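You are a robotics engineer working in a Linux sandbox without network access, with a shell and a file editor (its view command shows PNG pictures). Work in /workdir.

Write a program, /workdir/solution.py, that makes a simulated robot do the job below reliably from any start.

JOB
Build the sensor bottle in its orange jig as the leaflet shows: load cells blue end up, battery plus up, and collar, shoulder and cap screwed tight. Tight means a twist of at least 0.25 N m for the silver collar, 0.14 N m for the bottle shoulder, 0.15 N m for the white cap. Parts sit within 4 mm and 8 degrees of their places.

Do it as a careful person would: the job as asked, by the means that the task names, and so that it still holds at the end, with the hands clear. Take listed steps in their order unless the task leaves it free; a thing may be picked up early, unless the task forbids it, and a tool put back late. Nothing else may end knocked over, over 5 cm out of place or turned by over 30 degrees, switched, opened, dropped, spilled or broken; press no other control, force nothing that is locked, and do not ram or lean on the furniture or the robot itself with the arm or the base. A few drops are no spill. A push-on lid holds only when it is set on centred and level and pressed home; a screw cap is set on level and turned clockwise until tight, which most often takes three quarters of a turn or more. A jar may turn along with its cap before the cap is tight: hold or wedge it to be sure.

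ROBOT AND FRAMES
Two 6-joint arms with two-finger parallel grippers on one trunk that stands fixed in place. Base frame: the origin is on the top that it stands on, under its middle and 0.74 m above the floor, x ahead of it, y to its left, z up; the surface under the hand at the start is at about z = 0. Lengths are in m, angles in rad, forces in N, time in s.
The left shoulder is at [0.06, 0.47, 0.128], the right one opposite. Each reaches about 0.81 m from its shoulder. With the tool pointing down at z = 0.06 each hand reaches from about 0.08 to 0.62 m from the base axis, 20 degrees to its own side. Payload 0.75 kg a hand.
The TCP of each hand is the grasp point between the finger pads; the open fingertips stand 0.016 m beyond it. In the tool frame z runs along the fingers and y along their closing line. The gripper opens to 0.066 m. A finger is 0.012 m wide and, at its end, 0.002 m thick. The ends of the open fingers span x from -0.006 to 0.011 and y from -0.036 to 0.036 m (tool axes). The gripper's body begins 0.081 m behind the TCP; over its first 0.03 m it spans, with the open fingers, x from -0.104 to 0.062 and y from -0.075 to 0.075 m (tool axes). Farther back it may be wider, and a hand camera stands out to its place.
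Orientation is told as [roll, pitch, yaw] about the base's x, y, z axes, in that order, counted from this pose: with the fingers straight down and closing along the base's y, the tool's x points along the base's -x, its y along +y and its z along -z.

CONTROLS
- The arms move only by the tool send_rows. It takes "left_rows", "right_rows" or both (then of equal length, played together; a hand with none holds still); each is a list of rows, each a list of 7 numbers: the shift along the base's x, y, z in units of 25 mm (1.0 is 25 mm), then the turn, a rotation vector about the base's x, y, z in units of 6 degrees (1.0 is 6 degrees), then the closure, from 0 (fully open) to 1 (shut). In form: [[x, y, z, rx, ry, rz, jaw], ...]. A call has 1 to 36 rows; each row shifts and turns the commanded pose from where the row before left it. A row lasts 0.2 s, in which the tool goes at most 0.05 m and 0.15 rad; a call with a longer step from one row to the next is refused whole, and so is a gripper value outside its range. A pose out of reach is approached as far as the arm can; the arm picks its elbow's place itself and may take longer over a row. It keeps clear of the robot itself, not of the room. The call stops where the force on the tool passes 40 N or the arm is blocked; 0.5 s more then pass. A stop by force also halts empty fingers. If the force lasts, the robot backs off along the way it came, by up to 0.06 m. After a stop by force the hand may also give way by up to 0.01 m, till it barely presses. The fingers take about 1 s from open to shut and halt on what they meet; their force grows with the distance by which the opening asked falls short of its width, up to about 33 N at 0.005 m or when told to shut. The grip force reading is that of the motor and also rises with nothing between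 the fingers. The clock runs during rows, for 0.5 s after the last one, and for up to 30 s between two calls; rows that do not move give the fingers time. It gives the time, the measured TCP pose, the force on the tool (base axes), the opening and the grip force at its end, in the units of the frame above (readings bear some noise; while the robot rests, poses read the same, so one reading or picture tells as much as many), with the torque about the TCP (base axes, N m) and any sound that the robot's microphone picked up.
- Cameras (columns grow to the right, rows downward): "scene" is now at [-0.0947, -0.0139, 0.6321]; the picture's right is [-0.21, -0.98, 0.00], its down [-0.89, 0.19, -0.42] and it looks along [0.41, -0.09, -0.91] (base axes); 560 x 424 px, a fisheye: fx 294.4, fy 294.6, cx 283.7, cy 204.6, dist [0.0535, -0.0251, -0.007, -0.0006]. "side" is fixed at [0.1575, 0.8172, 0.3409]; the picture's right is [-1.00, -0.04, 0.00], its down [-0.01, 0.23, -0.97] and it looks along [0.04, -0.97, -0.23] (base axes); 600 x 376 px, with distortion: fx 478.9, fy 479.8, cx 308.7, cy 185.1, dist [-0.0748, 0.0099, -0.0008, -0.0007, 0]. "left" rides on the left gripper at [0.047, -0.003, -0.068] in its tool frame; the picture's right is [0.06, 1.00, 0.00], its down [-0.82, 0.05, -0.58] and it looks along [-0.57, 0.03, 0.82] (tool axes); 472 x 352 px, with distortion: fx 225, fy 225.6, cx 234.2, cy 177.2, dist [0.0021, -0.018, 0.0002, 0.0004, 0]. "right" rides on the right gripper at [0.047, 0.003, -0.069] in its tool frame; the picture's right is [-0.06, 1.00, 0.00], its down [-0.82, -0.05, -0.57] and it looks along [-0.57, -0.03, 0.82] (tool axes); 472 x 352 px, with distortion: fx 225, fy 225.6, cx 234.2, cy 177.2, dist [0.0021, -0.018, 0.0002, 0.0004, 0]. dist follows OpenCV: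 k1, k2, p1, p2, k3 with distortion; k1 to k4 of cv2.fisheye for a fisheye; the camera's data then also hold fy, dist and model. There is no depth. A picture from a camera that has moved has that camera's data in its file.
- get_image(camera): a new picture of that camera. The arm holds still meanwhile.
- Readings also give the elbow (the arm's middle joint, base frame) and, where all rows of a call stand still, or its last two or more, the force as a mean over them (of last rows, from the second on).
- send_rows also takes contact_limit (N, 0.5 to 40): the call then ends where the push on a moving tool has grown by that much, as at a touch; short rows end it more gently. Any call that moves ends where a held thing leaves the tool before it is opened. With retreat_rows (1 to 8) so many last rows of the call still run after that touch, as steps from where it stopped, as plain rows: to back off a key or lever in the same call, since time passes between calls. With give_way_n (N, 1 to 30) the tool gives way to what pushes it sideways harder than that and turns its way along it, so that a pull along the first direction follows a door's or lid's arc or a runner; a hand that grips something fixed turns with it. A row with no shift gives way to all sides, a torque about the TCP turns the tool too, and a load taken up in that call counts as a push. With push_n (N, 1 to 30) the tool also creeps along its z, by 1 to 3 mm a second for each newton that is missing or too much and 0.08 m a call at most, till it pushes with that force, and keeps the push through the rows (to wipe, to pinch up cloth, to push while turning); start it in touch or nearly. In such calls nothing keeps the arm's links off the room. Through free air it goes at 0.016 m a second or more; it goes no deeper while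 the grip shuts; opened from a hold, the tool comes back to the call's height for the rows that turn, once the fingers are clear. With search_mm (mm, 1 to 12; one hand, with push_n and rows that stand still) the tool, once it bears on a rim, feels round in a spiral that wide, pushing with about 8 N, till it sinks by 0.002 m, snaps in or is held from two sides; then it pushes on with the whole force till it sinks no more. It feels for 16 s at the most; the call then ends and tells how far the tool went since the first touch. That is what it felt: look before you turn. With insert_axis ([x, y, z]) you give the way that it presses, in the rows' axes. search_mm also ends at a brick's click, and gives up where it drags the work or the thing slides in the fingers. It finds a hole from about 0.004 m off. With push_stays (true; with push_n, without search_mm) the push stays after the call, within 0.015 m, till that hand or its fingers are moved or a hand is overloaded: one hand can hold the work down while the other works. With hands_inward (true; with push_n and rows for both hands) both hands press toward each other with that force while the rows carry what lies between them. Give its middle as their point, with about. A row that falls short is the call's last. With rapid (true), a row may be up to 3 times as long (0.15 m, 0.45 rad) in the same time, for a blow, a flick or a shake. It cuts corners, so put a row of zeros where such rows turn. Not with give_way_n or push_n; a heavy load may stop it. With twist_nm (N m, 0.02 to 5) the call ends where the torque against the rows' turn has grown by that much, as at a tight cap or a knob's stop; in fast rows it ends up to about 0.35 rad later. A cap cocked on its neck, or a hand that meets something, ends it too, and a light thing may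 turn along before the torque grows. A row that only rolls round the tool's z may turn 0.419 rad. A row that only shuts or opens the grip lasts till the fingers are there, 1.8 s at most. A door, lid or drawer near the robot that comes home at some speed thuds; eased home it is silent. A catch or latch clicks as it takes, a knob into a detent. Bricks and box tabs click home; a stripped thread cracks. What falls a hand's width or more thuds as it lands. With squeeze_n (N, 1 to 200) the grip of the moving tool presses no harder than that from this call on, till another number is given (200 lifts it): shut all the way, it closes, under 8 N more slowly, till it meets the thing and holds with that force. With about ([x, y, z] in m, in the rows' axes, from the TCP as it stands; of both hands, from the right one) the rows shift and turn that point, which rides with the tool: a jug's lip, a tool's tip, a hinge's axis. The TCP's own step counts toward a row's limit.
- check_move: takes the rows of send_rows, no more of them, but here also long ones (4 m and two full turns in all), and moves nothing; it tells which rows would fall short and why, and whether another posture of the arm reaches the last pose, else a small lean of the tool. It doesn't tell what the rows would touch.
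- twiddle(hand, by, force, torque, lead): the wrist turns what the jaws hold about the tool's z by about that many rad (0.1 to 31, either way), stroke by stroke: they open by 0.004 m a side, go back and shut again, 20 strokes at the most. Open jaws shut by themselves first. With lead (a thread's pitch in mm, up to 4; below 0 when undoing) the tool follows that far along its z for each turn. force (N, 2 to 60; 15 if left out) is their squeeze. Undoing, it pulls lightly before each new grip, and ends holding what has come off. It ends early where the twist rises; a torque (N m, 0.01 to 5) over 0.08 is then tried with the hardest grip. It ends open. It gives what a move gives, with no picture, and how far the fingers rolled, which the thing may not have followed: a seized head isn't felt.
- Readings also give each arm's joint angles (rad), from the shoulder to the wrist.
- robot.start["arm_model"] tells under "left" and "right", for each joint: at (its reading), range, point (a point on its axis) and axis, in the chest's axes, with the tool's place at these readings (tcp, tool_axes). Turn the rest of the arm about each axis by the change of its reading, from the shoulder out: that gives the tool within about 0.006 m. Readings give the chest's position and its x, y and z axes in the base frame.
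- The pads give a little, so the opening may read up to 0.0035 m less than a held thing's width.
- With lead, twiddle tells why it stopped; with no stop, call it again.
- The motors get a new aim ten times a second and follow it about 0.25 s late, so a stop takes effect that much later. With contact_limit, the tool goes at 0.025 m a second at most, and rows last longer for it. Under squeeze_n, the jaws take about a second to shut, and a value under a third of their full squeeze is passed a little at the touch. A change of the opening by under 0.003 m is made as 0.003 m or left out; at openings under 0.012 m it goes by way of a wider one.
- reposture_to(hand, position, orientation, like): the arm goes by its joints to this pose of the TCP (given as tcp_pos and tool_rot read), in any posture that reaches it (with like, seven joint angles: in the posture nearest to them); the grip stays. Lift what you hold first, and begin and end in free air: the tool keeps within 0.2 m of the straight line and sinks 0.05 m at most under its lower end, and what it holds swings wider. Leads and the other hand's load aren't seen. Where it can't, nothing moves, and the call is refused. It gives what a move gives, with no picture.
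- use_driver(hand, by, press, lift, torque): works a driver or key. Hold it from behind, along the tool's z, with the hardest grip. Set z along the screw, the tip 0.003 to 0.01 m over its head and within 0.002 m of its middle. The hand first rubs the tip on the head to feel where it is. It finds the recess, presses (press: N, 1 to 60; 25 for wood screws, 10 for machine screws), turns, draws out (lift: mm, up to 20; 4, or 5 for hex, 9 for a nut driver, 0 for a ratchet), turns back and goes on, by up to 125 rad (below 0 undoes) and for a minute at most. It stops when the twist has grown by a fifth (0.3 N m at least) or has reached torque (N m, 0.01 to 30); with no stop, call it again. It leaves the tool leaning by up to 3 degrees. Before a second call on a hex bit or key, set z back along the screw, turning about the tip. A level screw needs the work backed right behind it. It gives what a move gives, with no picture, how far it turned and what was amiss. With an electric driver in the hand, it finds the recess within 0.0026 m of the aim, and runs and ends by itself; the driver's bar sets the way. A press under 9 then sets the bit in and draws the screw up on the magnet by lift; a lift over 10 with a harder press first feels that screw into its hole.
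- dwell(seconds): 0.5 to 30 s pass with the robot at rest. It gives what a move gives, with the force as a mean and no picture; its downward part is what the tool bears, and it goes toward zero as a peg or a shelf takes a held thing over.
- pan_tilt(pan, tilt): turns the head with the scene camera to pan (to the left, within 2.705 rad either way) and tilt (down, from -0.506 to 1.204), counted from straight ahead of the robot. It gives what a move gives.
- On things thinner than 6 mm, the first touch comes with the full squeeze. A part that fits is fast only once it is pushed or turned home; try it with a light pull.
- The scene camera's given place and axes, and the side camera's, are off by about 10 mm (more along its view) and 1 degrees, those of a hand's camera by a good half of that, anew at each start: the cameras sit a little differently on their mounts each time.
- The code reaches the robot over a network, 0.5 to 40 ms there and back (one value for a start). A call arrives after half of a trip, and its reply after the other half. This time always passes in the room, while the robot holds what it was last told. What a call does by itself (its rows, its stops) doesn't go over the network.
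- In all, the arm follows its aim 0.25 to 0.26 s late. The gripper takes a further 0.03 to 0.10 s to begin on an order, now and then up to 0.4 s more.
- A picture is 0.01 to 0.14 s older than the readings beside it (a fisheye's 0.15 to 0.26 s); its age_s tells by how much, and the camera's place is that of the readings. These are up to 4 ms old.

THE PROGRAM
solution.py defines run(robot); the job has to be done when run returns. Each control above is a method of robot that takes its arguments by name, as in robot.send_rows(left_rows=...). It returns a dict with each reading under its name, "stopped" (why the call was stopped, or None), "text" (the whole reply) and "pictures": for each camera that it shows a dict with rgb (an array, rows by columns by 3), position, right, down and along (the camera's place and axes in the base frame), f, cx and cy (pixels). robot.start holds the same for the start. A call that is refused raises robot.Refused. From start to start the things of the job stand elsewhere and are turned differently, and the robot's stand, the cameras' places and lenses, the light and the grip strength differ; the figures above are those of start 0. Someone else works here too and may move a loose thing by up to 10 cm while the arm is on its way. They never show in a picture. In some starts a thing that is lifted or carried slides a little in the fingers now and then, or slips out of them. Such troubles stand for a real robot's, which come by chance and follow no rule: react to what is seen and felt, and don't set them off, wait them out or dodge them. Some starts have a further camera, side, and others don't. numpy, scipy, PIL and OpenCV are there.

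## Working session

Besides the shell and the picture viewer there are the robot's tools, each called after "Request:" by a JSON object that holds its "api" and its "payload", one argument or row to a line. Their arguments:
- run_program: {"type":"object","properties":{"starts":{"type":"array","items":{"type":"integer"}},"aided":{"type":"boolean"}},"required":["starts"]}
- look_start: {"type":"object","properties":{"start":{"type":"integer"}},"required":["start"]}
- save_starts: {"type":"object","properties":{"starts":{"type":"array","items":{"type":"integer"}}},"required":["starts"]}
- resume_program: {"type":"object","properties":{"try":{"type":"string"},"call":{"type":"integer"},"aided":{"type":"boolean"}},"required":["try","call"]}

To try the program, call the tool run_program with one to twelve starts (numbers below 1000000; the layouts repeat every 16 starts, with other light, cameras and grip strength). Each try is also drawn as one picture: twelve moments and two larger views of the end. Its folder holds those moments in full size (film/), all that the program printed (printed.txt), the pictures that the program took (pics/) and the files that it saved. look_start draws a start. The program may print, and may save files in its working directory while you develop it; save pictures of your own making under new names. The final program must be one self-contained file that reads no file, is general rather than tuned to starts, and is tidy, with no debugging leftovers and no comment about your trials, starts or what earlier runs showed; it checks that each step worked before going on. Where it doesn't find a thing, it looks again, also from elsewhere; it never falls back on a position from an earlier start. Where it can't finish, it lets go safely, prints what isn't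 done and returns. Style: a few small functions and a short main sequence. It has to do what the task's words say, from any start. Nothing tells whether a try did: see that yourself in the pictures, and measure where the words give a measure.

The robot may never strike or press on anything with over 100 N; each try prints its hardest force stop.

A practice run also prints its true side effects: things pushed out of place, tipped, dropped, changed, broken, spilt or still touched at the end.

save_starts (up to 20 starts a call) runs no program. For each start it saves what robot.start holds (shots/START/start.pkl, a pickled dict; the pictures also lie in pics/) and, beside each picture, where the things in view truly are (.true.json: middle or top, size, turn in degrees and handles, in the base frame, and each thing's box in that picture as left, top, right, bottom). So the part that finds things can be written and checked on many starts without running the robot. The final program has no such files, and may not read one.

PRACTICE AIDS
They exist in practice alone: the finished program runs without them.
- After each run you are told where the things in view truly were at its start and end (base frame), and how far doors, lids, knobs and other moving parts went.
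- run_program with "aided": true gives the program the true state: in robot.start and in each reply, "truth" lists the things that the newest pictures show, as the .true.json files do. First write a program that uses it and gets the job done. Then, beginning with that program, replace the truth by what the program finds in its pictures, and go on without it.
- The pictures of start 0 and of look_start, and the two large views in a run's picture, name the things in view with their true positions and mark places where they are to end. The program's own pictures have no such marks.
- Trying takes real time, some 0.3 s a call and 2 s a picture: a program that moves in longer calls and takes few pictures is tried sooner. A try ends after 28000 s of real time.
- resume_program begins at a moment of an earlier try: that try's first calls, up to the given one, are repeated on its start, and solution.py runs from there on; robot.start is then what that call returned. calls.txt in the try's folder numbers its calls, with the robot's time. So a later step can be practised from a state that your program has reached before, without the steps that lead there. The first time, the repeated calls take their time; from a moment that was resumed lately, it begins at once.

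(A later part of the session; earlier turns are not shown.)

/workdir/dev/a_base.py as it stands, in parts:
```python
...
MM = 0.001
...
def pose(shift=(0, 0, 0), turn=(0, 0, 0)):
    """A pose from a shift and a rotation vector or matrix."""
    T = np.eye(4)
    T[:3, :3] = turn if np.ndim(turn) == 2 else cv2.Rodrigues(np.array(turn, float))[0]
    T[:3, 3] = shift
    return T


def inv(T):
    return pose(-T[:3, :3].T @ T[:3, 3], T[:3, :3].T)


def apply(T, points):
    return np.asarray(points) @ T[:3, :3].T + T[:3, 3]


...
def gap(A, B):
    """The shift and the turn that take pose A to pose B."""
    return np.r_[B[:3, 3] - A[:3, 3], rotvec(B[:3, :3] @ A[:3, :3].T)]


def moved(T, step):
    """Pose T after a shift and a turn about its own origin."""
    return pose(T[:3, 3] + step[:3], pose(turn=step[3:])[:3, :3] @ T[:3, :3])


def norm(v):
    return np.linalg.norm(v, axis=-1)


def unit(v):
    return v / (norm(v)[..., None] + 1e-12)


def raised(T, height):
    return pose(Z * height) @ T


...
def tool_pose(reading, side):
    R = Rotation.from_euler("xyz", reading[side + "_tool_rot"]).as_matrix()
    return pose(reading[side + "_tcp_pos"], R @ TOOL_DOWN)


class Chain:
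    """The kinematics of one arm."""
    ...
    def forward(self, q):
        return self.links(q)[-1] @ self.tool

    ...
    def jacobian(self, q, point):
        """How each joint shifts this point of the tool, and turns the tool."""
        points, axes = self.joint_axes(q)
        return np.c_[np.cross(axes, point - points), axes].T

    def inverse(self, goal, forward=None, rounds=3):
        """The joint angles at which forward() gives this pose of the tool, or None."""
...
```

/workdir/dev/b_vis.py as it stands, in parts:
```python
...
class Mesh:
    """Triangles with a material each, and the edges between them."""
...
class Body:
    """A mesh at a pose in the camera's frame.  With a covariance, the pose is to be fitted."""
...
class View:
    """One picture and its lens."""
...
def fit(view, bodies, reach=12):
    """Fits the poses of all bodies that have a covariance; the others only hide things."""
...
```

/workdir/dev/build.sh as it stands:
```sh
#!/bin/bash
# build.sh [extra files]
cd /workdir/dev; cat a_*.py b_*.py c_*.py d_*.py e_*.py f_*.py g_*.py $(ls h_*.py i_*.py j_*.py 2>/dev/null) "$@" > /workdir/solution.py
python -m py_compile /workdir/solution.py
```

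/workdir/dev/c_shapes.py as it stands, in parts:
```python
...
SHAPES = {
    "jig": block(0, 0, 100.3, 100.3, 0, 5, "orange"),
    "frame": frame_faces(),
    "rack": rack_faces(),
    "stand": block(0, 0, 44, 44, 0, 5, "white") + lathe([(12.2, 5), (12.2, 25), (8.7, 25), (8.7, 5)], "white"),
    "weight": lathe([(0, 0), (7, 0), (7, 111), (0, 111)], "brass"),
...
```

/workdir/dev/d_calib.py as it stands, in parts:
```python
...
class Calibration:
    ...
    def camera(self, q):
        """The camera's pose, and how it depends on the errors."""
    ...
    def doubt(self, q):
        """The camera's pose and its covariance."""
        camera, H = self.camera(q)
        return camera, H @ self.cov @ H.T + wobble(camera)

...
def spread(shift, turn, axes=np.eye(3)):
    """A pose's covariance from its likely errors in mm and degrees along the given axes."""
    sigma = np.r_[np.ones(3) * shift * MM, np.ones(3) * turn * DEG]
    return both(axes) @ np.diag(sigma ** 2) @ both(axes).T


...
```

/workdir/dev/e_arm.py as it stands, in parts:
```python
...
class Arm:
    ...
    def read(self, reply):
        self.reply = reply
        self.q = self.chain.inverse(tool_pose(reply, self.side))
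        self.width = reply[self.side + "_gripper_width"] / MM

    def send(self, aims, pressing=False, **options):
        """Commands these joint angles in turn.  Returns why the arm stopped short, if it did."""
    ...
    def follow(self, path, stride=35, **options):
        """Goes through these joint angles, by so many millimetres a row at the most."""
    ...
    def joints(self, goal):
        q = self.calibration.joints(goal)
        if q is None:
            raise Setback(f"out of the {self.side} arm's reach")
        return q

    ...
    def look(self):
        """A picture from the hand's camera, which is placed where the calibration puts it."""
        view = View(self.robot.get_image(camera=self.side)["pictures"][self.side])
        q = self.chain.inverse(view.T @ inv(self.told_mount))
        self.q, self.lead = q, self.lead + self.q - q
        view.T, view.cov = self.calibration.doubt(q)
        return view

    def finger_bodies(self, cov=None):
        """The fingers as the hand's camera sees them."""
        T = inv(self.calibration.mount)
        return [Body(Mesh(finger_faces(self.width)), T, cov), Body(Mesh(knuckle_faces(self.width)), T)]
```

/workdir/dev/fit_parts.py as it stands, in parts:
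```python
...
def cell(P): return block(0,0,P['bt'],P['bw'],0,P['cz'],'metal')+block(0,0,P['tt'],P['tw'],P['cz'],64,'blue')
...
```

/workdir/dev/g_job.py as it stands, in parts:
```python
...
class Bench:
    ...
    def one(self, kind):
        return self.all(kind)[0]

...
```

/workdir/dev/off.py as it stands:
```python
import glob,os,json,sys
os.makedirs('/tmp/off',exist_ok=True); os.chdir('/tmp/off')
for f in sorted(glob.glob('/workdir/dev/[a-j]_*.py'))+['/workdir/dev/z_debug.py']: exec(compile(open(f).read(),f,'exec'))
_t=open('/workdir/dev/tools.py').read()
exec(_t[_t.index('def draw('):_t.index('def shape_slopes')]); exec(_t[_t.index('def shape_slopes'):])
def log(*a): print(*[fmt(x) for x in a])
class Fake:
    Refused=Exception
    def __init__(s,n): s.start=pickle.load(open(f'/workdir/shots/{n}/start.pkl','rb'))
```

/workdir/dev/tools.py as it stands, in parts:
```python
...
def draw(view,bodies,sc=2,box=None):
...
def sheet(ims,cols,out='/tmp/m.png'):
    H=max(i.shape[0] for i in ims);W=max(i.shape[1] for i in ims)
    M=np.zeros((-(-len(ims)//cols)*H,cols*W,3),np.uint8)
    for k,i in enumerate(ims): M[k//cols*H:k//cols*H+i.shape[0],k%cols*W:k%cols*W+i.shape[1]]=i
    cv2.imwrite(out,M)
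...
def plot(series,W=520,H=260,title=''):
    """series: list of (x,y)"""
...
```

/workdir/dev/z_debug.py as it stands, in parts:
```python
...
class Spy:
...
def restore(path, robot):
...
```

View /tmp/m.png

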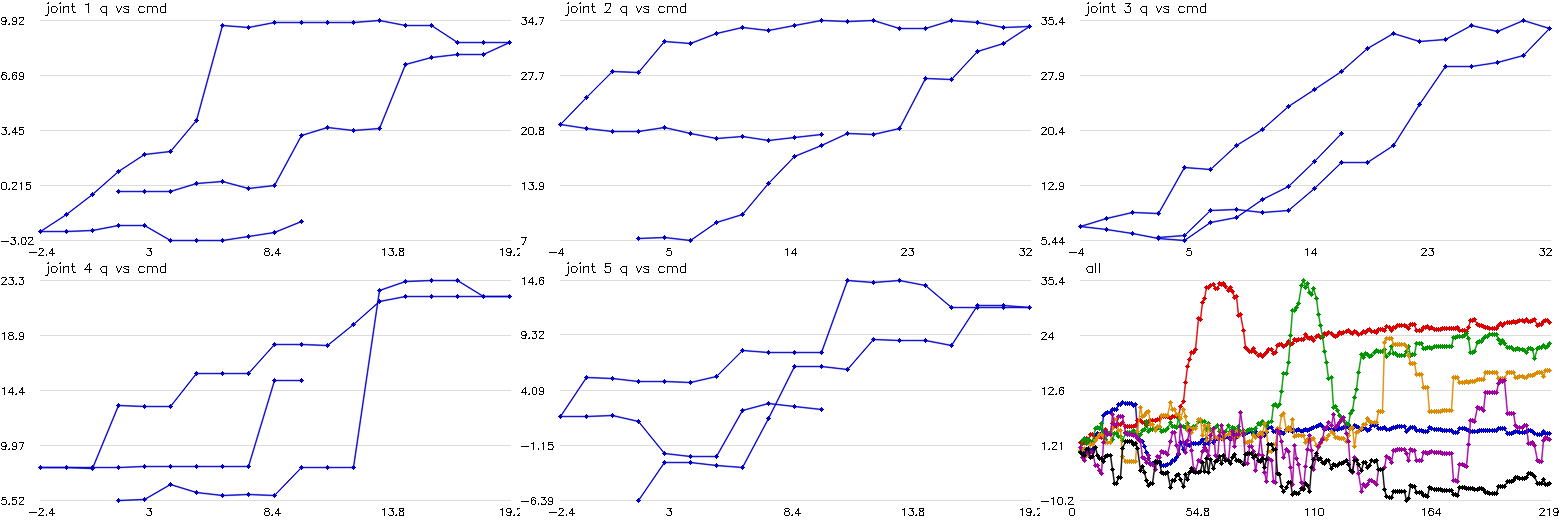

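```bash
cd /workdir; cat > /tmp/p.py <<'EOF'
exec(open('/workdir/dev/off.py').read())
np.set_printoptions(precision=2,suppress=True,linewidth=200)
L=pickle.load(open('/workdir/runs/012_start0/log.pkl','rb'))
ch=Chain(Fake(0).start,'right')
T0=L[0][2]; q0=L[0][3]
for tag,C,T,q,F,t in L[:45]:
    print(tag.ljust(6), np.round(gap(T0,T)*1000,2), np.round((q-q0)*1000,2), np.round((ch.inverse(T)-ch.inverse(T0))*1000,1))
print(L[0][3], L[0][2])
EOF
python /tmp/p.py; head -c 1500 runs/013_start0/calls.txt | tail -c 700; cat runs/011_start0/pics/*118*.json 2>/dev/null | head -30; ls runs/011_start0 runs/011_start0/pics | head -40
```

```text
go     [0. 0. 0. 0. 0. 0.] [0. 0. 0. 0. 0. 0.] [0. 0. 0. 0. 0. 0.]
tiny   [-0.1 -0.5 -0.8  0.   0.   0. ] [ 0. -2.  5.  0. -2.  0.] [-0.1 -1.5  4.5 -0.1 -3.   0.2]
tiny   [-0.2 -0.6 -0.9  0.   0.   0. ] [ 0. -2.  5.  0. -2.  0.] [ 0.1 -1.9  5.3 -0.2 -3.4  0.5]
tiny   [-0.2 -0.7 -0.9  0.   0.   0. ] [ 0. -2.  5.  0. -4.  0.] [-0.  -2.2  5.7 -0.2 -3.5  0.4]
tiny   [-0.3 -0.7 -0.9  0.  -0.   2. ] [ 0. -3.  5.  0. -4.  0.] [-0.1 -2.4  6.   0.7 -3.8 -1.9]
tiny   [-0.3 -0.8 -0.9  0.  -0.   2. ] [ 0. -3.  7.  0. -4.  0.] [-0.2 -2.7  6.4  0.7 -3.9 -2. ]
tiny   [-0.4 -0.9 -0.9  0.  -0.   2. ] [ 0. -3.  7.  0. -4.  0.] [-0.  -3.1  6.9  0.6 -3.9 -1.8]
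roll   [ -1.1   -0.7   -0.8    7.26  10.76 -32.75] [ 4. -3.  7. -1. -4. 40.] [ 2.6 -3.4  7.1 -1.7 -4.  38.7]
roll   [-1.5  -0.2  -1.    3.36 -2.16  6.  ] [ 4. -3.  8.  2. -7. -2.] [ 3.1 -4.4  9.8 -0.5 -9.5 -2. ]
roll   [ -0.9   -0.9   -1.     8.94   9.61 -37.74] [ 4. -5.  8. -3. -6. 46.] [ 3.2 -4.6  9.8 -4.8 -6.7 45.3]
roll   [-1.   -1.1  -1.1  -1.01 -1.56  1.25] [ 4. -5.  8. -3. -6.  4.] [ 2.4 -3.9  8.5 -2.5 -3.9  1.9]
roll   [ -1.9   -1.    -1.2    7.71  14.95 -34.27] [ 4. -5.  8.  2. -4. 42.] [ 2.6 -4.5  9.4  2.  -4.4 40.1]
roll   [-2.   -0.9  -1.    1.01  1.56  4.75] [ 4. -5.  8.  2. -6. -2.] [ 2.7 -5.1  9.6  2.4 -5.3 -1.8]
roll   [ -1.4   -0.6   -0.8   10.49  11.92 -34.61] [ 4. -5. 10.  0. -7. 44.] [ 2.8 -4.9  9.5 -0.7 -7.5 41.3]
roll   [-1.6  -0.5  -0.8   3.86 -1.39  2.38] [ 4. -5. 10.  0. -9.  2.] [ 3.4 -5.5 10.4 -1.2 -8.9  2.2]
roll   [ -1.5   -0.6   -0.8   12.15  10.79 -36.6 ] [ 4. -5. 10.  0. -9. 44.] [ 3.8 -6.  11.4 -2.7 -9.8 44.9]
roll   [-1.6  -0.5  -0.8   5.2  -1.17 -0.25] [ 4. -5. 10.  0. -9.  5.] [  3.7  -6.   11.4  -1.8 -10.2   5.5]
pre    [ -1.9   -0.9  -10.9    9.07  -2.54   5.14] [  4.  -7.  45.   0. -49.   4.] [  3.2  -7.3  47.8  -1.8 -49.8   3.7]
z0.3   [ -1.9   -1.   -11.     9.07  -2.54   5.14] [  4.  -7.  47.   0. -49.   4.] [  3.1  -7.6  48.5  -1.7 -50.3   3.7]
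z0.3   [ -1.9   -0.9  -11.     9.07  -2.54   5.14] [  4.  -7.  47.   0. -49.   4.] [  3.2  -7.2  48.1  -1.8 -50.2   3.7]
z0.3   [ -1.9   -1.   -11.1    9.07  -2.54   5.14] [  4.  -7.  47.   0. -49.   4.] [  3.1  -7.5  48.7  -1.8 -50.6   3.7]
z0.3   [ -2.    -0.6  -11.7    9.07  -2.54   5.14] [  4.  -7.  49.   0. -53.   4.] [  3.7  -6.1  49.1  -2.1 -52.2   4.5]
z0.3   [ -2.    -0.6  -11.8    9.07  -2.54   5.14] [  4.  -7.  50.   0. -53.   4.] [  3.7  -6.1  49.3  -2.1 -52.5   4.6]
z0.3   [ -2.1   -0.9  -12.3    9.73   0.33   6.27] [  4.  -7.  52.   0. -54.   4.] [  2.   -6.9  51.8   2.1 -54.3   1.2]
z0.3   [ -2.1   -0.9  -12.4    9.73   0.33   6.27] [  4.  -7.  52.   0. -56.   4.] [  2.   -6.9  52.1   2.1 -54.7   1.3]
z0.3   [ -2.1   -1.   -12.4    9.07  -2.54   5.14] [  4.  -7.  52.   0. -56.   4.] [  3.7  -7.2  52.7  -2.2 -54.8   4.8]
z0.3   [ -2.1   -0.9  -12.4   11.75  -2.07   5.9 ] [  4.  -7.  52.   0. -56.   4.] [  3.   -8.4  54.7  -0.5 -58.2   3.4]
z0.3   [ -2.1   -0.9  -12.5   11.75  -2.07   5.9 ] [  4.  -7.  54.   0. -58.   4.] [  3.   -8.3  55.   -0.6 -58.5   3.5]
z0.3   [ -2.1   -1.   -12.7   11.75  -2.07   5.9 ] [  4.  -7.  54.   0. -58.   4.] [  2.9  -8.6  56.   -0.6 -59.2   3.5]
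z0.3   [ -2.    -0.5  -12.6   12.59  -2.62   5.9 ] [  4.  -9.  54.   0. -60.   4.] [  3.2  -7.5  54.6  -1.  -59.8   3.9]
z0.3   [ -2.2   -1.   -13.    11.75  -2.07   5.9 ] [  4.  -9.  56.   0. -61.   4.] [  3.2  -8.6  56.9  -0.7 -60.2   3.9]
z0.3   [ -2.2   -1.   -13.1   11.75  -2.07   5.9 ] [  4.  -9.  56.   0. -61.   4.] [  3.2  -8.5  57.2  -0.8 -60.5   3.9]
z0.3   [ -2.2   -0.9  -14.    11.75  -2.07   5.9 ] [  4.  -9.  59.   0. -63.   4.] [  3.2  -7.9  59.4  -0.9 -63.4   4.3]
z0.3   [ -2.2   -1.   -14.1   11.75  -2.07   5.9 ] [  4.  -9.  59.   0. -63.   4.] [  3.2  -8.1  60.1  -0.9 -63.8   4.3]
z0.3   [ -2.3   -1.1  -14.2   11.75  -2.07   5.9 ] [  4.  -9.  59.   0. -63.   4.] [  3.4  -8.5  60.9  -1.  -64.2   4.6]
z0.3   [ -2.3   -1.1  -14.3   11.75  -2.07   5.9 ] [  4.  -9.  61.   0. -63.   4.] [  3.4  -8.5  61.2  -1.1 -64.5   4.6]
z0.3   [ -2.2   -0.7  -14.2   12.59  -2.62   5.9 ] [  4.  -9.  61.   0. -67.   4.] [  3.5  -7.7  60.2  -1.5 -65.2   4.9]
z0.3   [ -2.3   -1.1  -14.8   11.75  -2.07   5.9 ] [  4.  -9.  63.   0. -67.   4.] [  3.4  -8.3  62.6  -1.2 -66.1   4.8]
z0.3   [ -2.5   -1.2  -15.7   10.91  -1.52   7.9 ] [  4.  -9.  64.   0. -68.   5.] [  3.2  -8.   65.   -0.1 -68.1   2.6]
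z0.3   [ -2.4   -0.9  -15.6   12.59  -2.6    7.9 ] [  4.  -9.  66.   0. -70.   5.] [  3.5  -8.1  65.3  -0.9 -70.2   3.2]
z0.3   [ -2.4   -0.8  -15.7   12.59  -2.6    7.9 ] [  4.  -9.  66.   0. -70.   5.] [  3.6  -7.7  65.2  -0.9 -70.4   3.3]
z0.3   [ -2.4   -0.9  -15.8   12.59  -2.6    7.9 ] [  4.  -9.  66.   0. -70.   5.] [  3.5  -8.   65.9  -0.9 -70.8   3.3]
z0.3   [ -2.4   -1.   -15.9   12.59  -2.6    7.9 ] [  4.  -9.  66.   0. -70.   5.] [  3.4  -8.3  66.6  -0.9 -71.2   3.3]
z0.3   [ -2.5   -1.   -16.    12.59  -2.6    7.9 ] [  4.  -9.  66.   0. -72.   5.] [  3.7  -8.3  67.   -1.1 -71.5   3.6]
z0.3   [ -2.1   -0.9  -16.    14.27  -3.69   7.91] [  4.  -9.  68.   0. -75.   5.] [  3.   -8.7  68.   -1.5 -74.1   3.2]
[ 1.29  0.04  1.6  -0.1   1.13  0.31] [[-0.5  -0.84  0.19  0.2 ]
 [-0.78  0.54  0.32 -0.05]
 [-0.37  0.01 -0.93  0.22]
 [ 0.    0.    0.    1.  ]]
41 114.1 s send_rows
42 114.2 s get_image
43 117.6 s send_rows
44 117.6 s get_image
45 118.8 s send_rows
46 119.6 s send_rows
47 120.3 s send_rows
48 121.1 s send_rows
49 121.1 s get_image
50 121.9 s send_rows
51 122.7 s send_rows
52 123.4 s send_rows
53 124.3 s send_rows
54 125.0 s send_rows
55 125.8 s send_rows
56 126.5 s send_rows
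57 127.3 s send_rows
58 127.3 s get_image
59 128.1 s send_rows
60 128.9 s send_rows
61 129.6 s send_rows
62 130.4 s send_rows
63 131.1 s send_rows
64 131.2 s get_image
65 132.0 s send_rows
66 132.8 s send_rows
67 133.5 s send_rows
68 134.3 s send_rows
69 135.0 s send_rows
70 135.8 s send_rows
71 136.5 s send_rows
72 137.3 s send_rows
73 138.0 s send_rows
74 138.{"position": [0.1589, 0.1108, 0.1562], "right": [-0.0533, 0.9974, -0.0478], "down": [0.5973, 0.0702, 0.7989], "along": [0.8002, 0.0141, -0.5996], "f": 225.0, "cx": 234.2, "cy": 177.2, "fy": 225.6, "dist": [0.0021, -0.018, 0.0002, 0.0004, 0], "model": "radial", "age_s": 0.054}runs/011_start0:
calls.txt
film
film.png
log.txt
ov
pics
printed.txt
solution.py
state_cell_hover1.pkl
state_cell_hover2.pkl
state_cell_in1.pkl

runs/011_start0/pics:
100_right.json
100_right.png
105_left.json
105_left.png
113_left.json
113_left.png
118_left.json
118_left.png
121_left.json
121_left.png
130_left.json
130_left.png
133_left.json
133_left.png
136_left.json
136_left.png
143_left.json
143_left.png
147_left.json
147_left.png
151_left.json
151_left.png
156_left.json
156_left.png
158_left.json
158_left.png
```

```bash
cd /workdir; cat > /tmp/p.py <<'EOF'
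exec(open('/workdir/dev/off.py').read())
D=np.array([[float(x) for x in l.split()[2:]] for l in open('/workdir/runs/013_start0/log.txt') if ' J ' in l])
b=restore('/workdir/runs/011_start0/state_cell_hover1.pkl',None); arm=b.arms[0]
q0=arm.joints(pose([0,0.03,0.01])@arm.tool); print(q0)
ims=[]
T0=arm.chain.forward(q0)
C=np.array([gap(T0,arm.chain.forward(q0+d[1:7]/1000))*1000 for d in D]); M=np.array([gap(T0,arm.chain.forward(q0+d[7:13]/1000))*1000 for d in D])
n=np.arange(len(D))
for k in range(6): ims.append(plot([(n,C[:,k]),(n,M[:,k])],W=780,title='xyzabc'[k]))
sheet(ims,2)
EOF
python /tmp/p.py
```

```text
[ 1.1  0.3  1.6  0.2  1.  -0.5]
```

View /tmp/m.png

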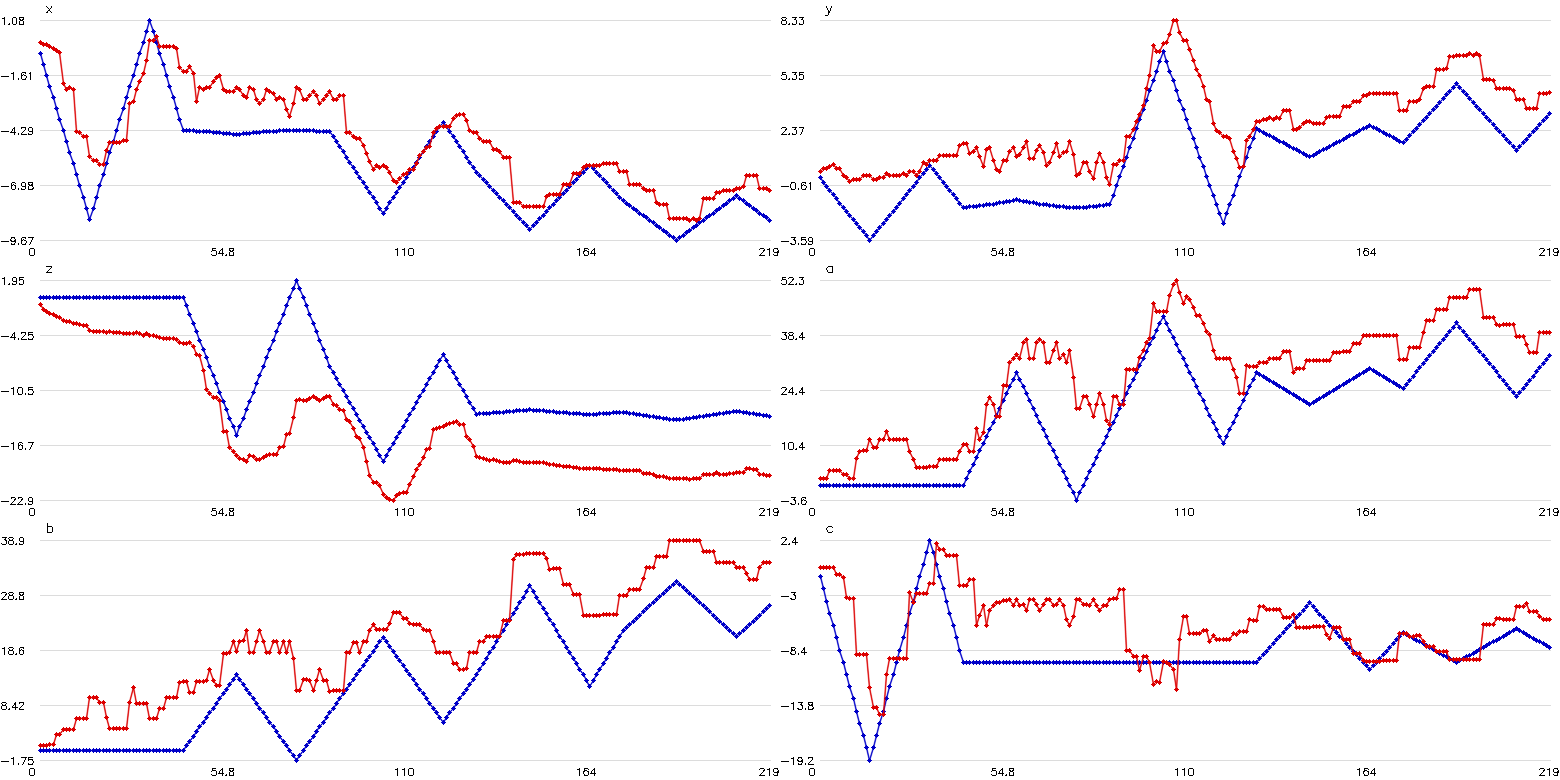

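```bash
cd /workdir; cat > dev/t3.py <<'EOF'

def run(robot):
    robot = Spy(robot)
    bench = restore("/workdir/runs/011_start0/state_cell_hover1.pkl", robot)
    arm = [a for a in bench.arms if a.held][0]
    L = []; cmd = np.zeros(3)
    def to(d, rows=1, pic=True):
        nonlocal cmd
        r = robot.send_rows(**{arm.side + "_rows": [[*(np.array(d) / 25 / rows), 0, 0, 0, arm.jaw]] * rows})
        cmd = cmd + d
        if pic:
            p = robot.get_image(camera=arm.side)
            L.append((cmd, {k: v for k, v in r.items() if k.startswith(arm.side)}, p["pictures"][arm.side], r["clock"]))
    to([0, 12, 12], 3, False); to([0, 0, -7], 2)
    for d, n in (([.5, 0, 0], 14), ([-.5, 0, 0], 20), ([0, .5, 0], 12), ([0, -.5, 0], 16)):
        for i in range(n): to(d)
    pickle.dump(L, open("L.pkl", "wb"))
EOF
dev/build.sh z_debug.py t3.py
```

```text
(no output)
```

Request:
{"api": "resume_program", "payload": {
  "try": "011_start0",
  "call": 109,
  "aided": false
}}

```text
start 0: the program ran to its end; ended at 230 s after 127 calls; force stops 0; side effects: sb cell4 is still touched; picture: runs/014_start0/film.png
truly, at the start (base frame, m): load cell middle [0.225, 0.277, 0.038], turned 0.0 degrees; black grip pad middle [0.281, 0.277, 0.051], turned 180.0 degrees; load cell middle [0.225, 0.222, 0.038], turned 0.0 degrees; black grip pad middle [0.281, 0.222, 0.051], turned 180.0 degrees; load cell middle [0.225, 0.167, 0.038], turned 0.0 degrees; black grip pad middle [0.281, 0.167, 0.051], turned 180.0 degrees; load cell middle [0.225, 0.112, 0.038], turned 0.0 degrees; black grip pad middle [0.281, 0.112, 0.051], turned 180.0 degrees; brass weight middle [0.32, -0.125, 0.062], turned -90.0 degrees; purple sensor board middle [0.304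, -0.31, 0.007], turned -175.0 degrees; yellow battery middle [0.205, -0.256, 0.011], turned 74.0 degrees; teal light ring middle [0.118, -0.112, 0.005], turned 55.0 degrees; silver collar middle [0.147, 0.007, 0.015], turned 7.0 degrees; bottle shoulder middle [0.362, -0.014, 0.025], turned 66.0 degrees; white cap middle [0.192, -0.125, 0.009], turned -129.0 degrees; bottle frame middle [0.255, -0.02, 0.066], turned -90.0 degrees
truly, at the end (base frame, m): load cell middle [0.225, 0.277, 0.038], turned 0.0 degrees; black grip pad middle [0.281, 0.277, 0.051], turned 180.0 degrees; load cell middle [0.225, 0.222, 0.038], turned 0.0 degrees; black grip pad middle [0.281, 0.222, 0.051], turned 180.0 degrees; load cell middle [0.225, 0.167, 0.038], turned 0.0 degrees; black grip pad middle [0.281, 0.167, 0.051], turned 180.0 degrees; load cell middle [0.252, 0.007, 0.081], turned -89.0 degrees; black grip pad middle [0.281, 0.112, 0.051], turned 180.0 degrees; brass weight middle [0.255, -0.02, 0.082], turned -77.0 degrees; purple sensor board middle [0.304, -0.31, 0.007], turned -175.0 degrees; yellow battery middle [0.205, -0.256, 0.011], turned 74.0 degrees; teal light ring middle [0.118, -0.112, 0.005], turned 55.0 degrees; silver collar middle [0.147, 0.007, 0.015], turned 7.0 degrees; bottle shoulder middle [0.362, -0.014, 0.025], turned 66.0 degrees; white cap middle [0.192, -0.125, 0.009], turned -129.0 degrees; bottle frame middle [0.255, -0.02, 0.066], turned -90.0 degrees
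```

```bash
cd /workdir; cat > /tmp/p.py <<'EOF'
exec(open('/workdir/dev/off.py').read())
L=pickle.load(open('/workdir/runs/014_start0/L.pkl','rb'))
b=restore('/workdir/runs/011_start0/state_cell_hover1.pkl',None); arm=b.arms[0]
S=b.one('jig').T; land=Mesh(SHAPES['jig']+SHAPES['frame']); cell=arm.held
foot=inv(arm.calibration.mount)@cell.in_hand
R=[];ims=[]
for i,(cmd,r,p,t) in enumerate(L):
    v=View(p); q=arm.chain.inverse(tool_pose(r,'left')); qc=arm.chain.inverse(v.T@inv(arm.told_mount))
    cam=arm.calibration.camera(q)[0]; arm.width=r['left_gripper_width']*1000
    B=Body(land,inv(cam)@S,spread(3,1)); C=Body(cell.mesh,foot,spread(1,1)); O=[Body(b.one('weight').mesh,inv(cam)@b.one('weight').T)]+arm.finger_bodies()
    fit(v,[B,C]+O,6); fit(v,[B,C]+O,0)
    if i%20==0: ims.append(draw(v,[B,C]+O,2))
    true=(inv(B.T)@foot); 
    R.append(np.r_[cmd, (inv(S)@cam@foot)[:3,3]*1000, true[:3,3]*1000, (inv(S)@arm.calibration.camera(qc)[0]@foot)[:3,3]*1000, gap(np.eye(4),inv(B.T)@inv(inv(S)@cam))[3:]*1000,gap(foot,C.T)[:3]*1000])
R=np.array(R); n=np.arange(len(R)); np.save('/tmp/R.npy',R)
sheet(ims,2,'/tmp/m2.png')
ims=[plot([(n,R[:,k]-R[0,k]+R[0,3+k]),(n,R[:,3+k]),(n,R[:,6+k]),(n,R[:,9+k])],W=780,H=330,title='xyz'[k]+' cmd blue, read red, seen green') for k in range(3)]
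ims.append(plot([(n,R[:,6+k]-R[:,3+k]) for k in range(3)],W=780,H=330,title='seen-read'))
ims.append(plot([(n,R[:,12+k]) for k in range(3)],W=780,H=330,title='rot seen-read'))
ims.append(plot([(n,R[:,15+k]) for k in range(3)],W=780,H=330,title='cell in camera'))
sheet(ims,2)
EOF
python /tmp/p.py
```

```text
(no output)
```

View /tmp/m.png

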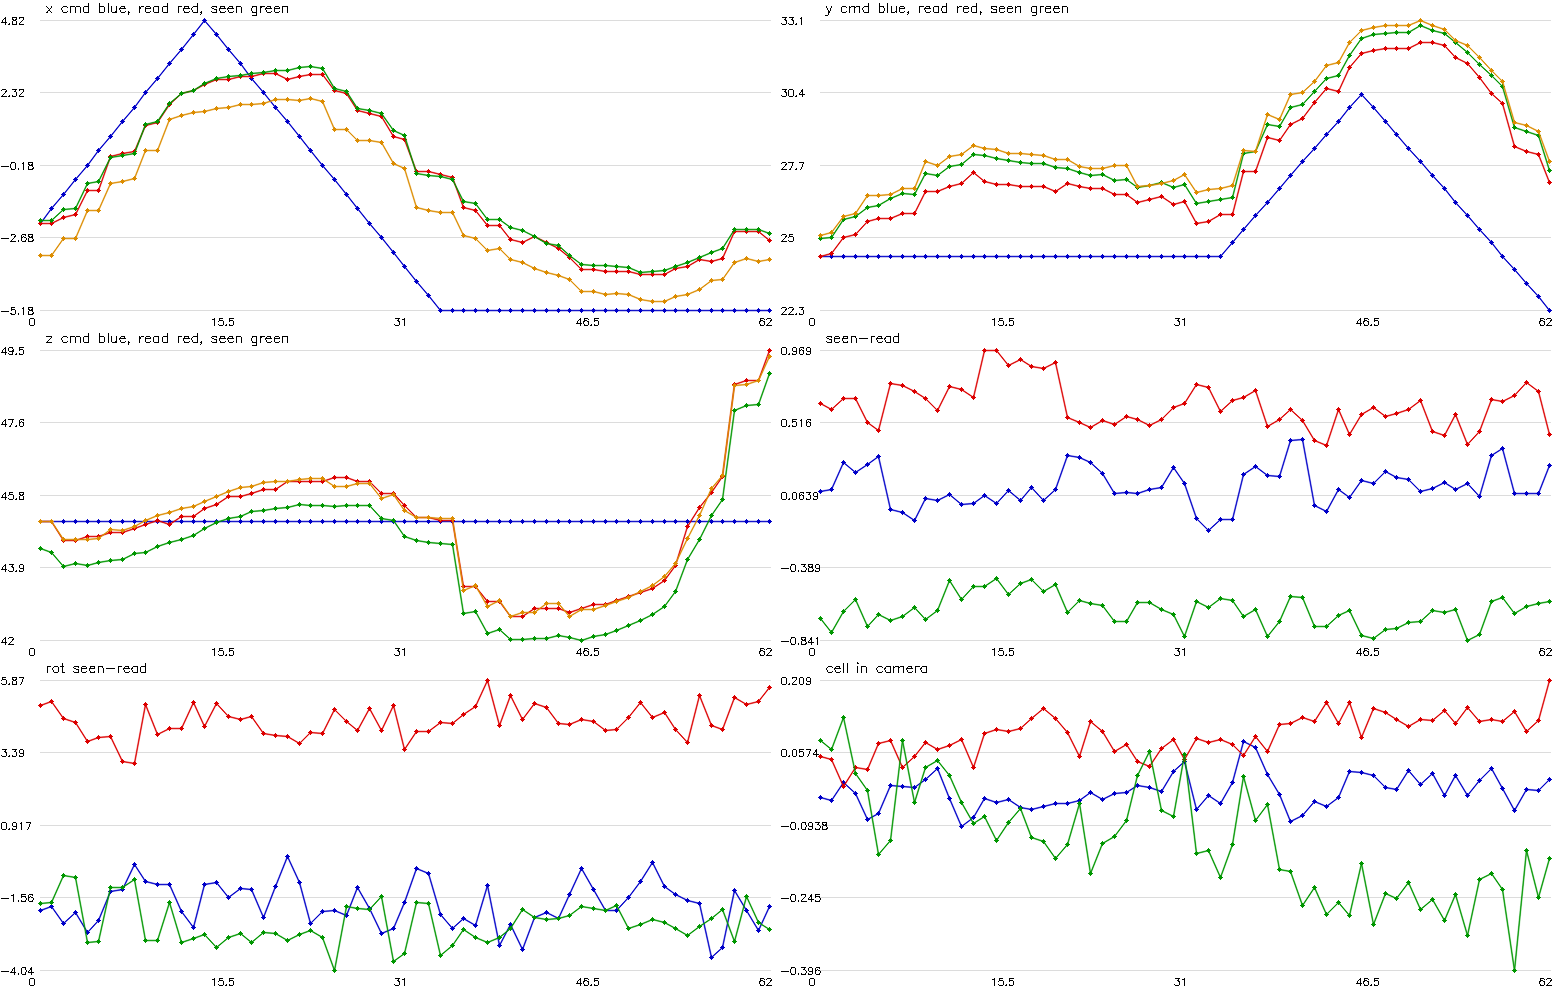

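View /tmp/m2.png

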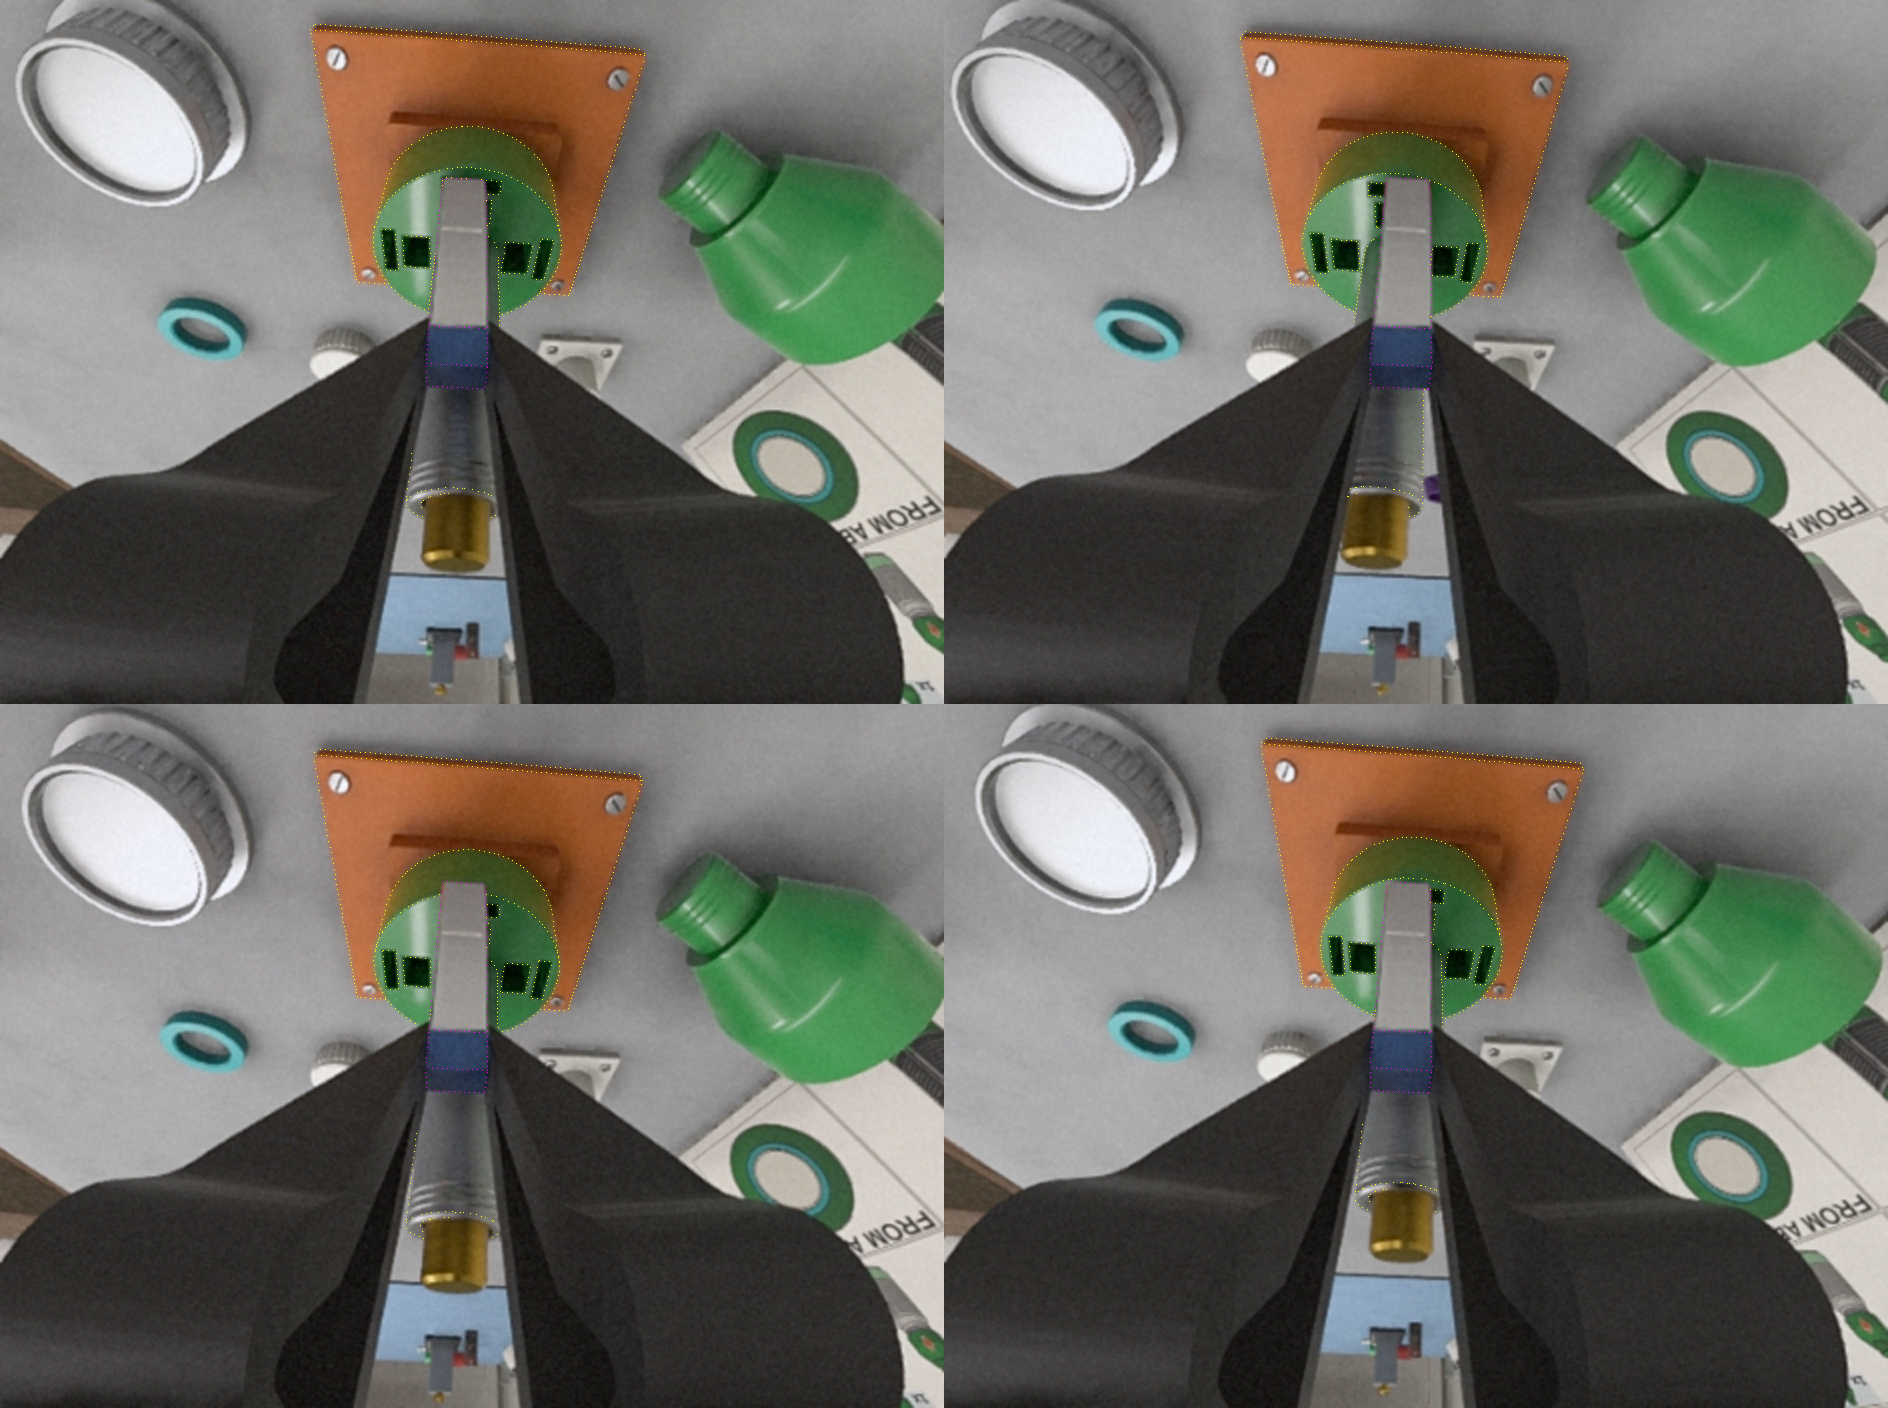

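```bash
cd /workdir; python - <<'EOF'
s=open('dev/e_arm.py').read()
old=s[s.index('        view = View(self.robot.get_image'):s.index('        return view')]
new='''        aim = self.q + self.lead
        self.read(self.robot.get_image(camera=self.side))
        self.lead = aim - self.q
        view = View(self.reply["pictures"][self.side])
        view.T, view.cov = self.calibration.doubt(self.q)
'''
s=s.replace(old,new)
open('dev/e_arm.py','w').write(s)
EOF
cat > dev/t3.py <<'EOF'

def nudge(arm, step, point):
    aim = arm.chain.forward(arm.q + arm.lead)
    arm.send([arm.chain.inverse(moved(aim, np.r_[step, 0, 0, 0]))], pressing=True)

def descend(arm, spot, point, mode):
    n = 0; trace = []
    while n < 40:
        miss = spot - apply(arm.tool, point)
        trace.append(np.round(miss / MM, 1))
        if miss[2] > -0.3 * MM: break
        swing = arm.chain.jacobian(arm.q, spot)[:3, 0]
        side = unit(swing)
        t = miss @ side
        flat = miss * [1, 1, 0]
        r = flat - t * side
        dz = min(3 * MM, max(0.7 * MM, -miss[2] * 0.3))
        if abs(t) > 0.4 * MM and miss[2] > -2.5 * MM and n < 30: dz = 0
        step = np.clip(0.6 * r, -0.5 * dz, 0.5 * dz) - Z * dz
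        aim = arm.chain.inverse(moved(arm.chain.forward(arm.q + arm.lead), np.r_[step, 0, 0, 0]))
        lead = np.clip(aim[0] - arm.q[0], -0.007, 0.007)
        s = np.sign(t)
        if mode == 0:
            aim[0] += 0.6 * t / norm(swing)
        elif abs(t) > 0.3 * MM:
            aim[0] += 0.5 * t / norm(swing) + s * max(0, (0.002 if mode == 1 else 0.003) - s * lead)
        elif mode == 2:
            aim[0] -= 0.3 * lead
        arm.send([aim], pressing=True); n += 1
    return miss, side, n, trace

def run(robot):
    robot = Spy(robot)
    bench = restore("/workdir/runs/011_start0/state_cell_hover1.pkl", robot)
    arm = [a for a in bench.arms if a.held][0]
    log(list(robot.get_image(camera="left").keys()))
    point = arm.held.in_hand[:3, 3]
    home = pose([0, 0.03, 0.012]) @ arm.tool
    rng = np.random.default_rng(1)
    for i in range(30):
        goal = pose(np.r_[rng.uniform(-.002, .002, 2), 0]) @ home
        arm.lead = np.clip(arm.lead, -arm.BAND, arm.BAND)
        arm.follow([arm.joints(raised(goal, 0.022)), arm.joints(raised(goal, 0.012))], 12)
        miss, side, n, trace = descend(arm, apply(goal, point), point, i % 3)
        log("mode", i % 3, "n", n, "t %.2f r %.2f" % (miss @ side / MM, miss @ np.cross(Z, side) / MM))
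        log("   ", *[str(t) for t in np.array(trace).T.round(1).tolist()])
EOF
dev/build.sh z_debug.py t3.py
```

```text
(no output)
```

Request:
{"api": "resume_program", "payload": {
  "try": "011_start0",
  "call": 109,
  "aided": false
}}

```text
start 0: the program ran to its end; ended at 413 s after 280 calls; force stops 0; side effects: sb cell4 is still touched; picture: runs/015_start0/film.png
truly, at the start (base frame, m): load cell middle [0.225, 0.277, 0.038], turned 0.0 degrees; black grip pad middle [0.281, 0.277, 0.051], turned 180.0 degrees; load cell middle [0.225, 0.222, 0.038], turned 0.0 degrees; black grip pad middle [0.281, 0.222, 0.051], turned 180.0 degrees; load cell middle [0.225, 0.167, 0.038], turned 0.0 degrees; black grip pad middle [0.281, 0.167, 0.051], turned 180.0 degrees; load cell middle [0.225, 0.112, 0.038], turned 0.0 degrees; black grip pad middle [0.281, 0.112, 0.051], turned 180.0 degrees; brass weight middle [0.32, -0.125, 0.062], turned -90.0 degrees; purple sensor board middle [0.304, -0.31, 0.007], turned -175.0 degrees; yellow battery middle [0.205, -0.256, 0.011], turned 74.0 degrees; teal light ring middle [0.118, -0.112, 0.005], turned 55.0 degrees; silver collar middle [0.147, 0.007, 0.015], turned 7.0 degrees; bottle shoulder middle [0.362, -0.014, 0.025], turned 66.0 degrees; white cap middle [0.192, -0.125, 0.009], turned -129.0 degrees; bottle frame middle [0.255, -0.02, 0.066], turned -90.0 degrees
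truly, at the end (base frame, m): load cell middle [0.225, 0.277, 0.038], turned 0.0 degrees; black grip pad middle [0.281, 0.277, 0.051], turned 180.0 degrees; load cell middle [0.225, 0.222, 0.038], turned 0.0 degrees; black grip pad middle [0.281, 0.222, 0.051], turned 180.0 degrees; load cell middle [0.225, 0.167, 0.038], turned 0.0 degrees; black grip pad middle [0.281, 0.167, 0.051], turned 180.0 degrees; load cell middle [0.255, 0.027, 0.088], turned -90.0 degrees; black grip pad middle [0.281, 0.112, 0.051], turned 180.0 degrees; brass weight middle [0.255, -0.021, 0.082], turned -77.0 degrees; purple sensor board middle [0.304, -0.31, 0.007], turned -175.0 degrees; yellow battery middle [0.205, -0.256, 0.011], turned 74.0 degrees; teal light ring middle [0.118, -0.112, 0.005], turned 55.0 degrees; silver collar middle [0.147, 0.007, 0.015], turned 7.0 degrees; bottle shoulder middle [0.362, -0.014, 0.025], turned 66.0 degrees; white cap middle [0.192, -0.125, 0.009], turned -129.0 degrees; bottle frame middle [0.255, -0.02, 0.066], turned -90.0 degrees
```

```bash
cd /workdir; head -1 runs/015*/log.txt; grep mode runs/015*/log.txt | sort -k3,3 -s; tail -12 runs/015*/log.txt | tr -d ','
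```

```text
 110 ['stopped', 'text', 'taken', 'pictures']
 121 mode 0 n 10 t 0.32 r 0.17
 149 mode 0 n 9 t 0.13 r 1.07
 173 mode 0 n 7 t -0.65 r 0.44
 198 mode 0 n 7 t 0.47 r -0.15
 227 mode 0 n 9 t 0.73 r 0.78
 255 mode 0 n 10 t -0.64 r 0.26
 284 mode 0 n 12 t 0.96 r -0.36
 309 mode 0 n 6 t -0.20 r 1.82
 332 mode 0 n 6 t -0.60 r 0.56
 370 mode 0 n 14 t 0.90 r 0.84
 131 mode 1 n 9 t 0.89 r 0.58
 157 mode 1 n 7 t 0.03 r 0.23
 182 mode 1 n 8 t 0.17 r -0.22
 206 mode 1 n 7 t 0.29 r 0.20
 236 mode 1 n 8 t 0.09 r 0.49
 262 mode 1 n 6 t 1.33 r 1.31
 292 mode 1 n 7 t 0.34 r -0.65
 318 mode 1 n 8 t 0.24 r 0.50
 340 mode 1 n 7 t 0.14 r 0.91
 384 mode 1 n 13 t 0.29 r 0.54
 139 mode 2 n 7 t 0.38 r 0.11
 165 mode 2 n 7 t 0.01 r 0.18
 190 mode 2 n 7 t -0.01 r 0.42
 217 mode 2 n 10 t -0.48 r 0.75
 244 mode 2 n 7 t 0.15 r 0.96
 271 mode 2 n 8 t 0.03 r -0.21
 302 mode 2 n 9 t 0.02 r -0.24
 325 mode 2 n 6 t 0.16 r 0.30
 355 mode 2 n 14 t -0.02 r 0.85
 389 mode 2 n 4 t 0.44 r 0.05
 332 mode 0 n 6 t -0.60 r 0.56
 332     [2.1 2.0 1.5 1.1 1.0 1.3 0.8] [-0.4 -0.1 0.3 0.4 0.7 0.3 -0.3] [-8.8 -6.6 -4.3 -3.1 -2.6 -0.6 -0.2]
 340 mode 1 n 7 t 0.14 r 0.91
 340     [0.6 0.2 -0.2 -0.0 -0.0 -0.4 -0.2 0.2] [-1.6 -0.7 -0.3 0.0 -0.1 0.4 -0.1 -0.9] [-7.8 -6.9 -5.0 -3.2 -2.3 -1.6 -0.8 0.6]
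 355 mode 2 n 14 t -0.02 r 0.85
 355     [1.8 1.3 -0.1 -0.8 -1.1 -0.5 -0.2 -0.7 -0.6 -0.7 -0.4 -0.3 -0.2 -0.2 0.4] [-1.7 -1.9 -0.4 -0.3 -0.2 0.5 0.6 -0.0 -0.1 -0.2 -0.2 -0.3 0.3 0.1 -0.8] [-7.4 -5.9 -4.4 -2.5 -2.4 -2.0 -2.0 -1.9 -1.7 -1.7 -1.6 -1.4 -1.2 -0.8 0.9]
 370 mode 0 n 14 t 0.90 r 0.84
 370     [1.3 1.4 1.4 1.3 1.3 0.7 0.7 0.7 0.7 0.7 0.7 0.7 -0.5 -0.5 -0.5] [-0.8 -0.6 -0.1 0.6 0.6 0.1 -0.0 -0.0 -0.1 -0.5 -0.6 -0.7 -1.1 -1.1 -1.1] [-9.1 -6.5 -4.6 -3.0 -2.2 -1.7 -1.5 -1.4 -1.2 -1.0 -0.9 -0.7 -0.5 -0.4 -0.3]
 384 mode 1 n 13 t 0.29 r 0.54
 384     [3.0 1.2 0.1 -0.5 -0.5 -0.5 -0.6 -0.6 -0.5 -0.4 -0.3 0.0 0.1 -0.0] [0.2 0.7 -0.2 -0.5 -0.8 -0.9 -0.5 -0.8 -0.8 -0.8 -0.8 -0.8 -0.8 -0.6] [-8.0 -6.6 -4.8 -3.0 -2.2 -1.8 -1.5 -1.3 -1.2 -1.1 -1.0 -0.5 -0.4 0.7]
 389 mode 2 n 4 t 0.44 r 0.05
 389     [2.5 1.7 1.0 -0.4 -0.4] [-0.3 0.2 -0.2 -0.0 -0.2] [-7.8 -7.0 -5.2 -3.1 -0.2]
```

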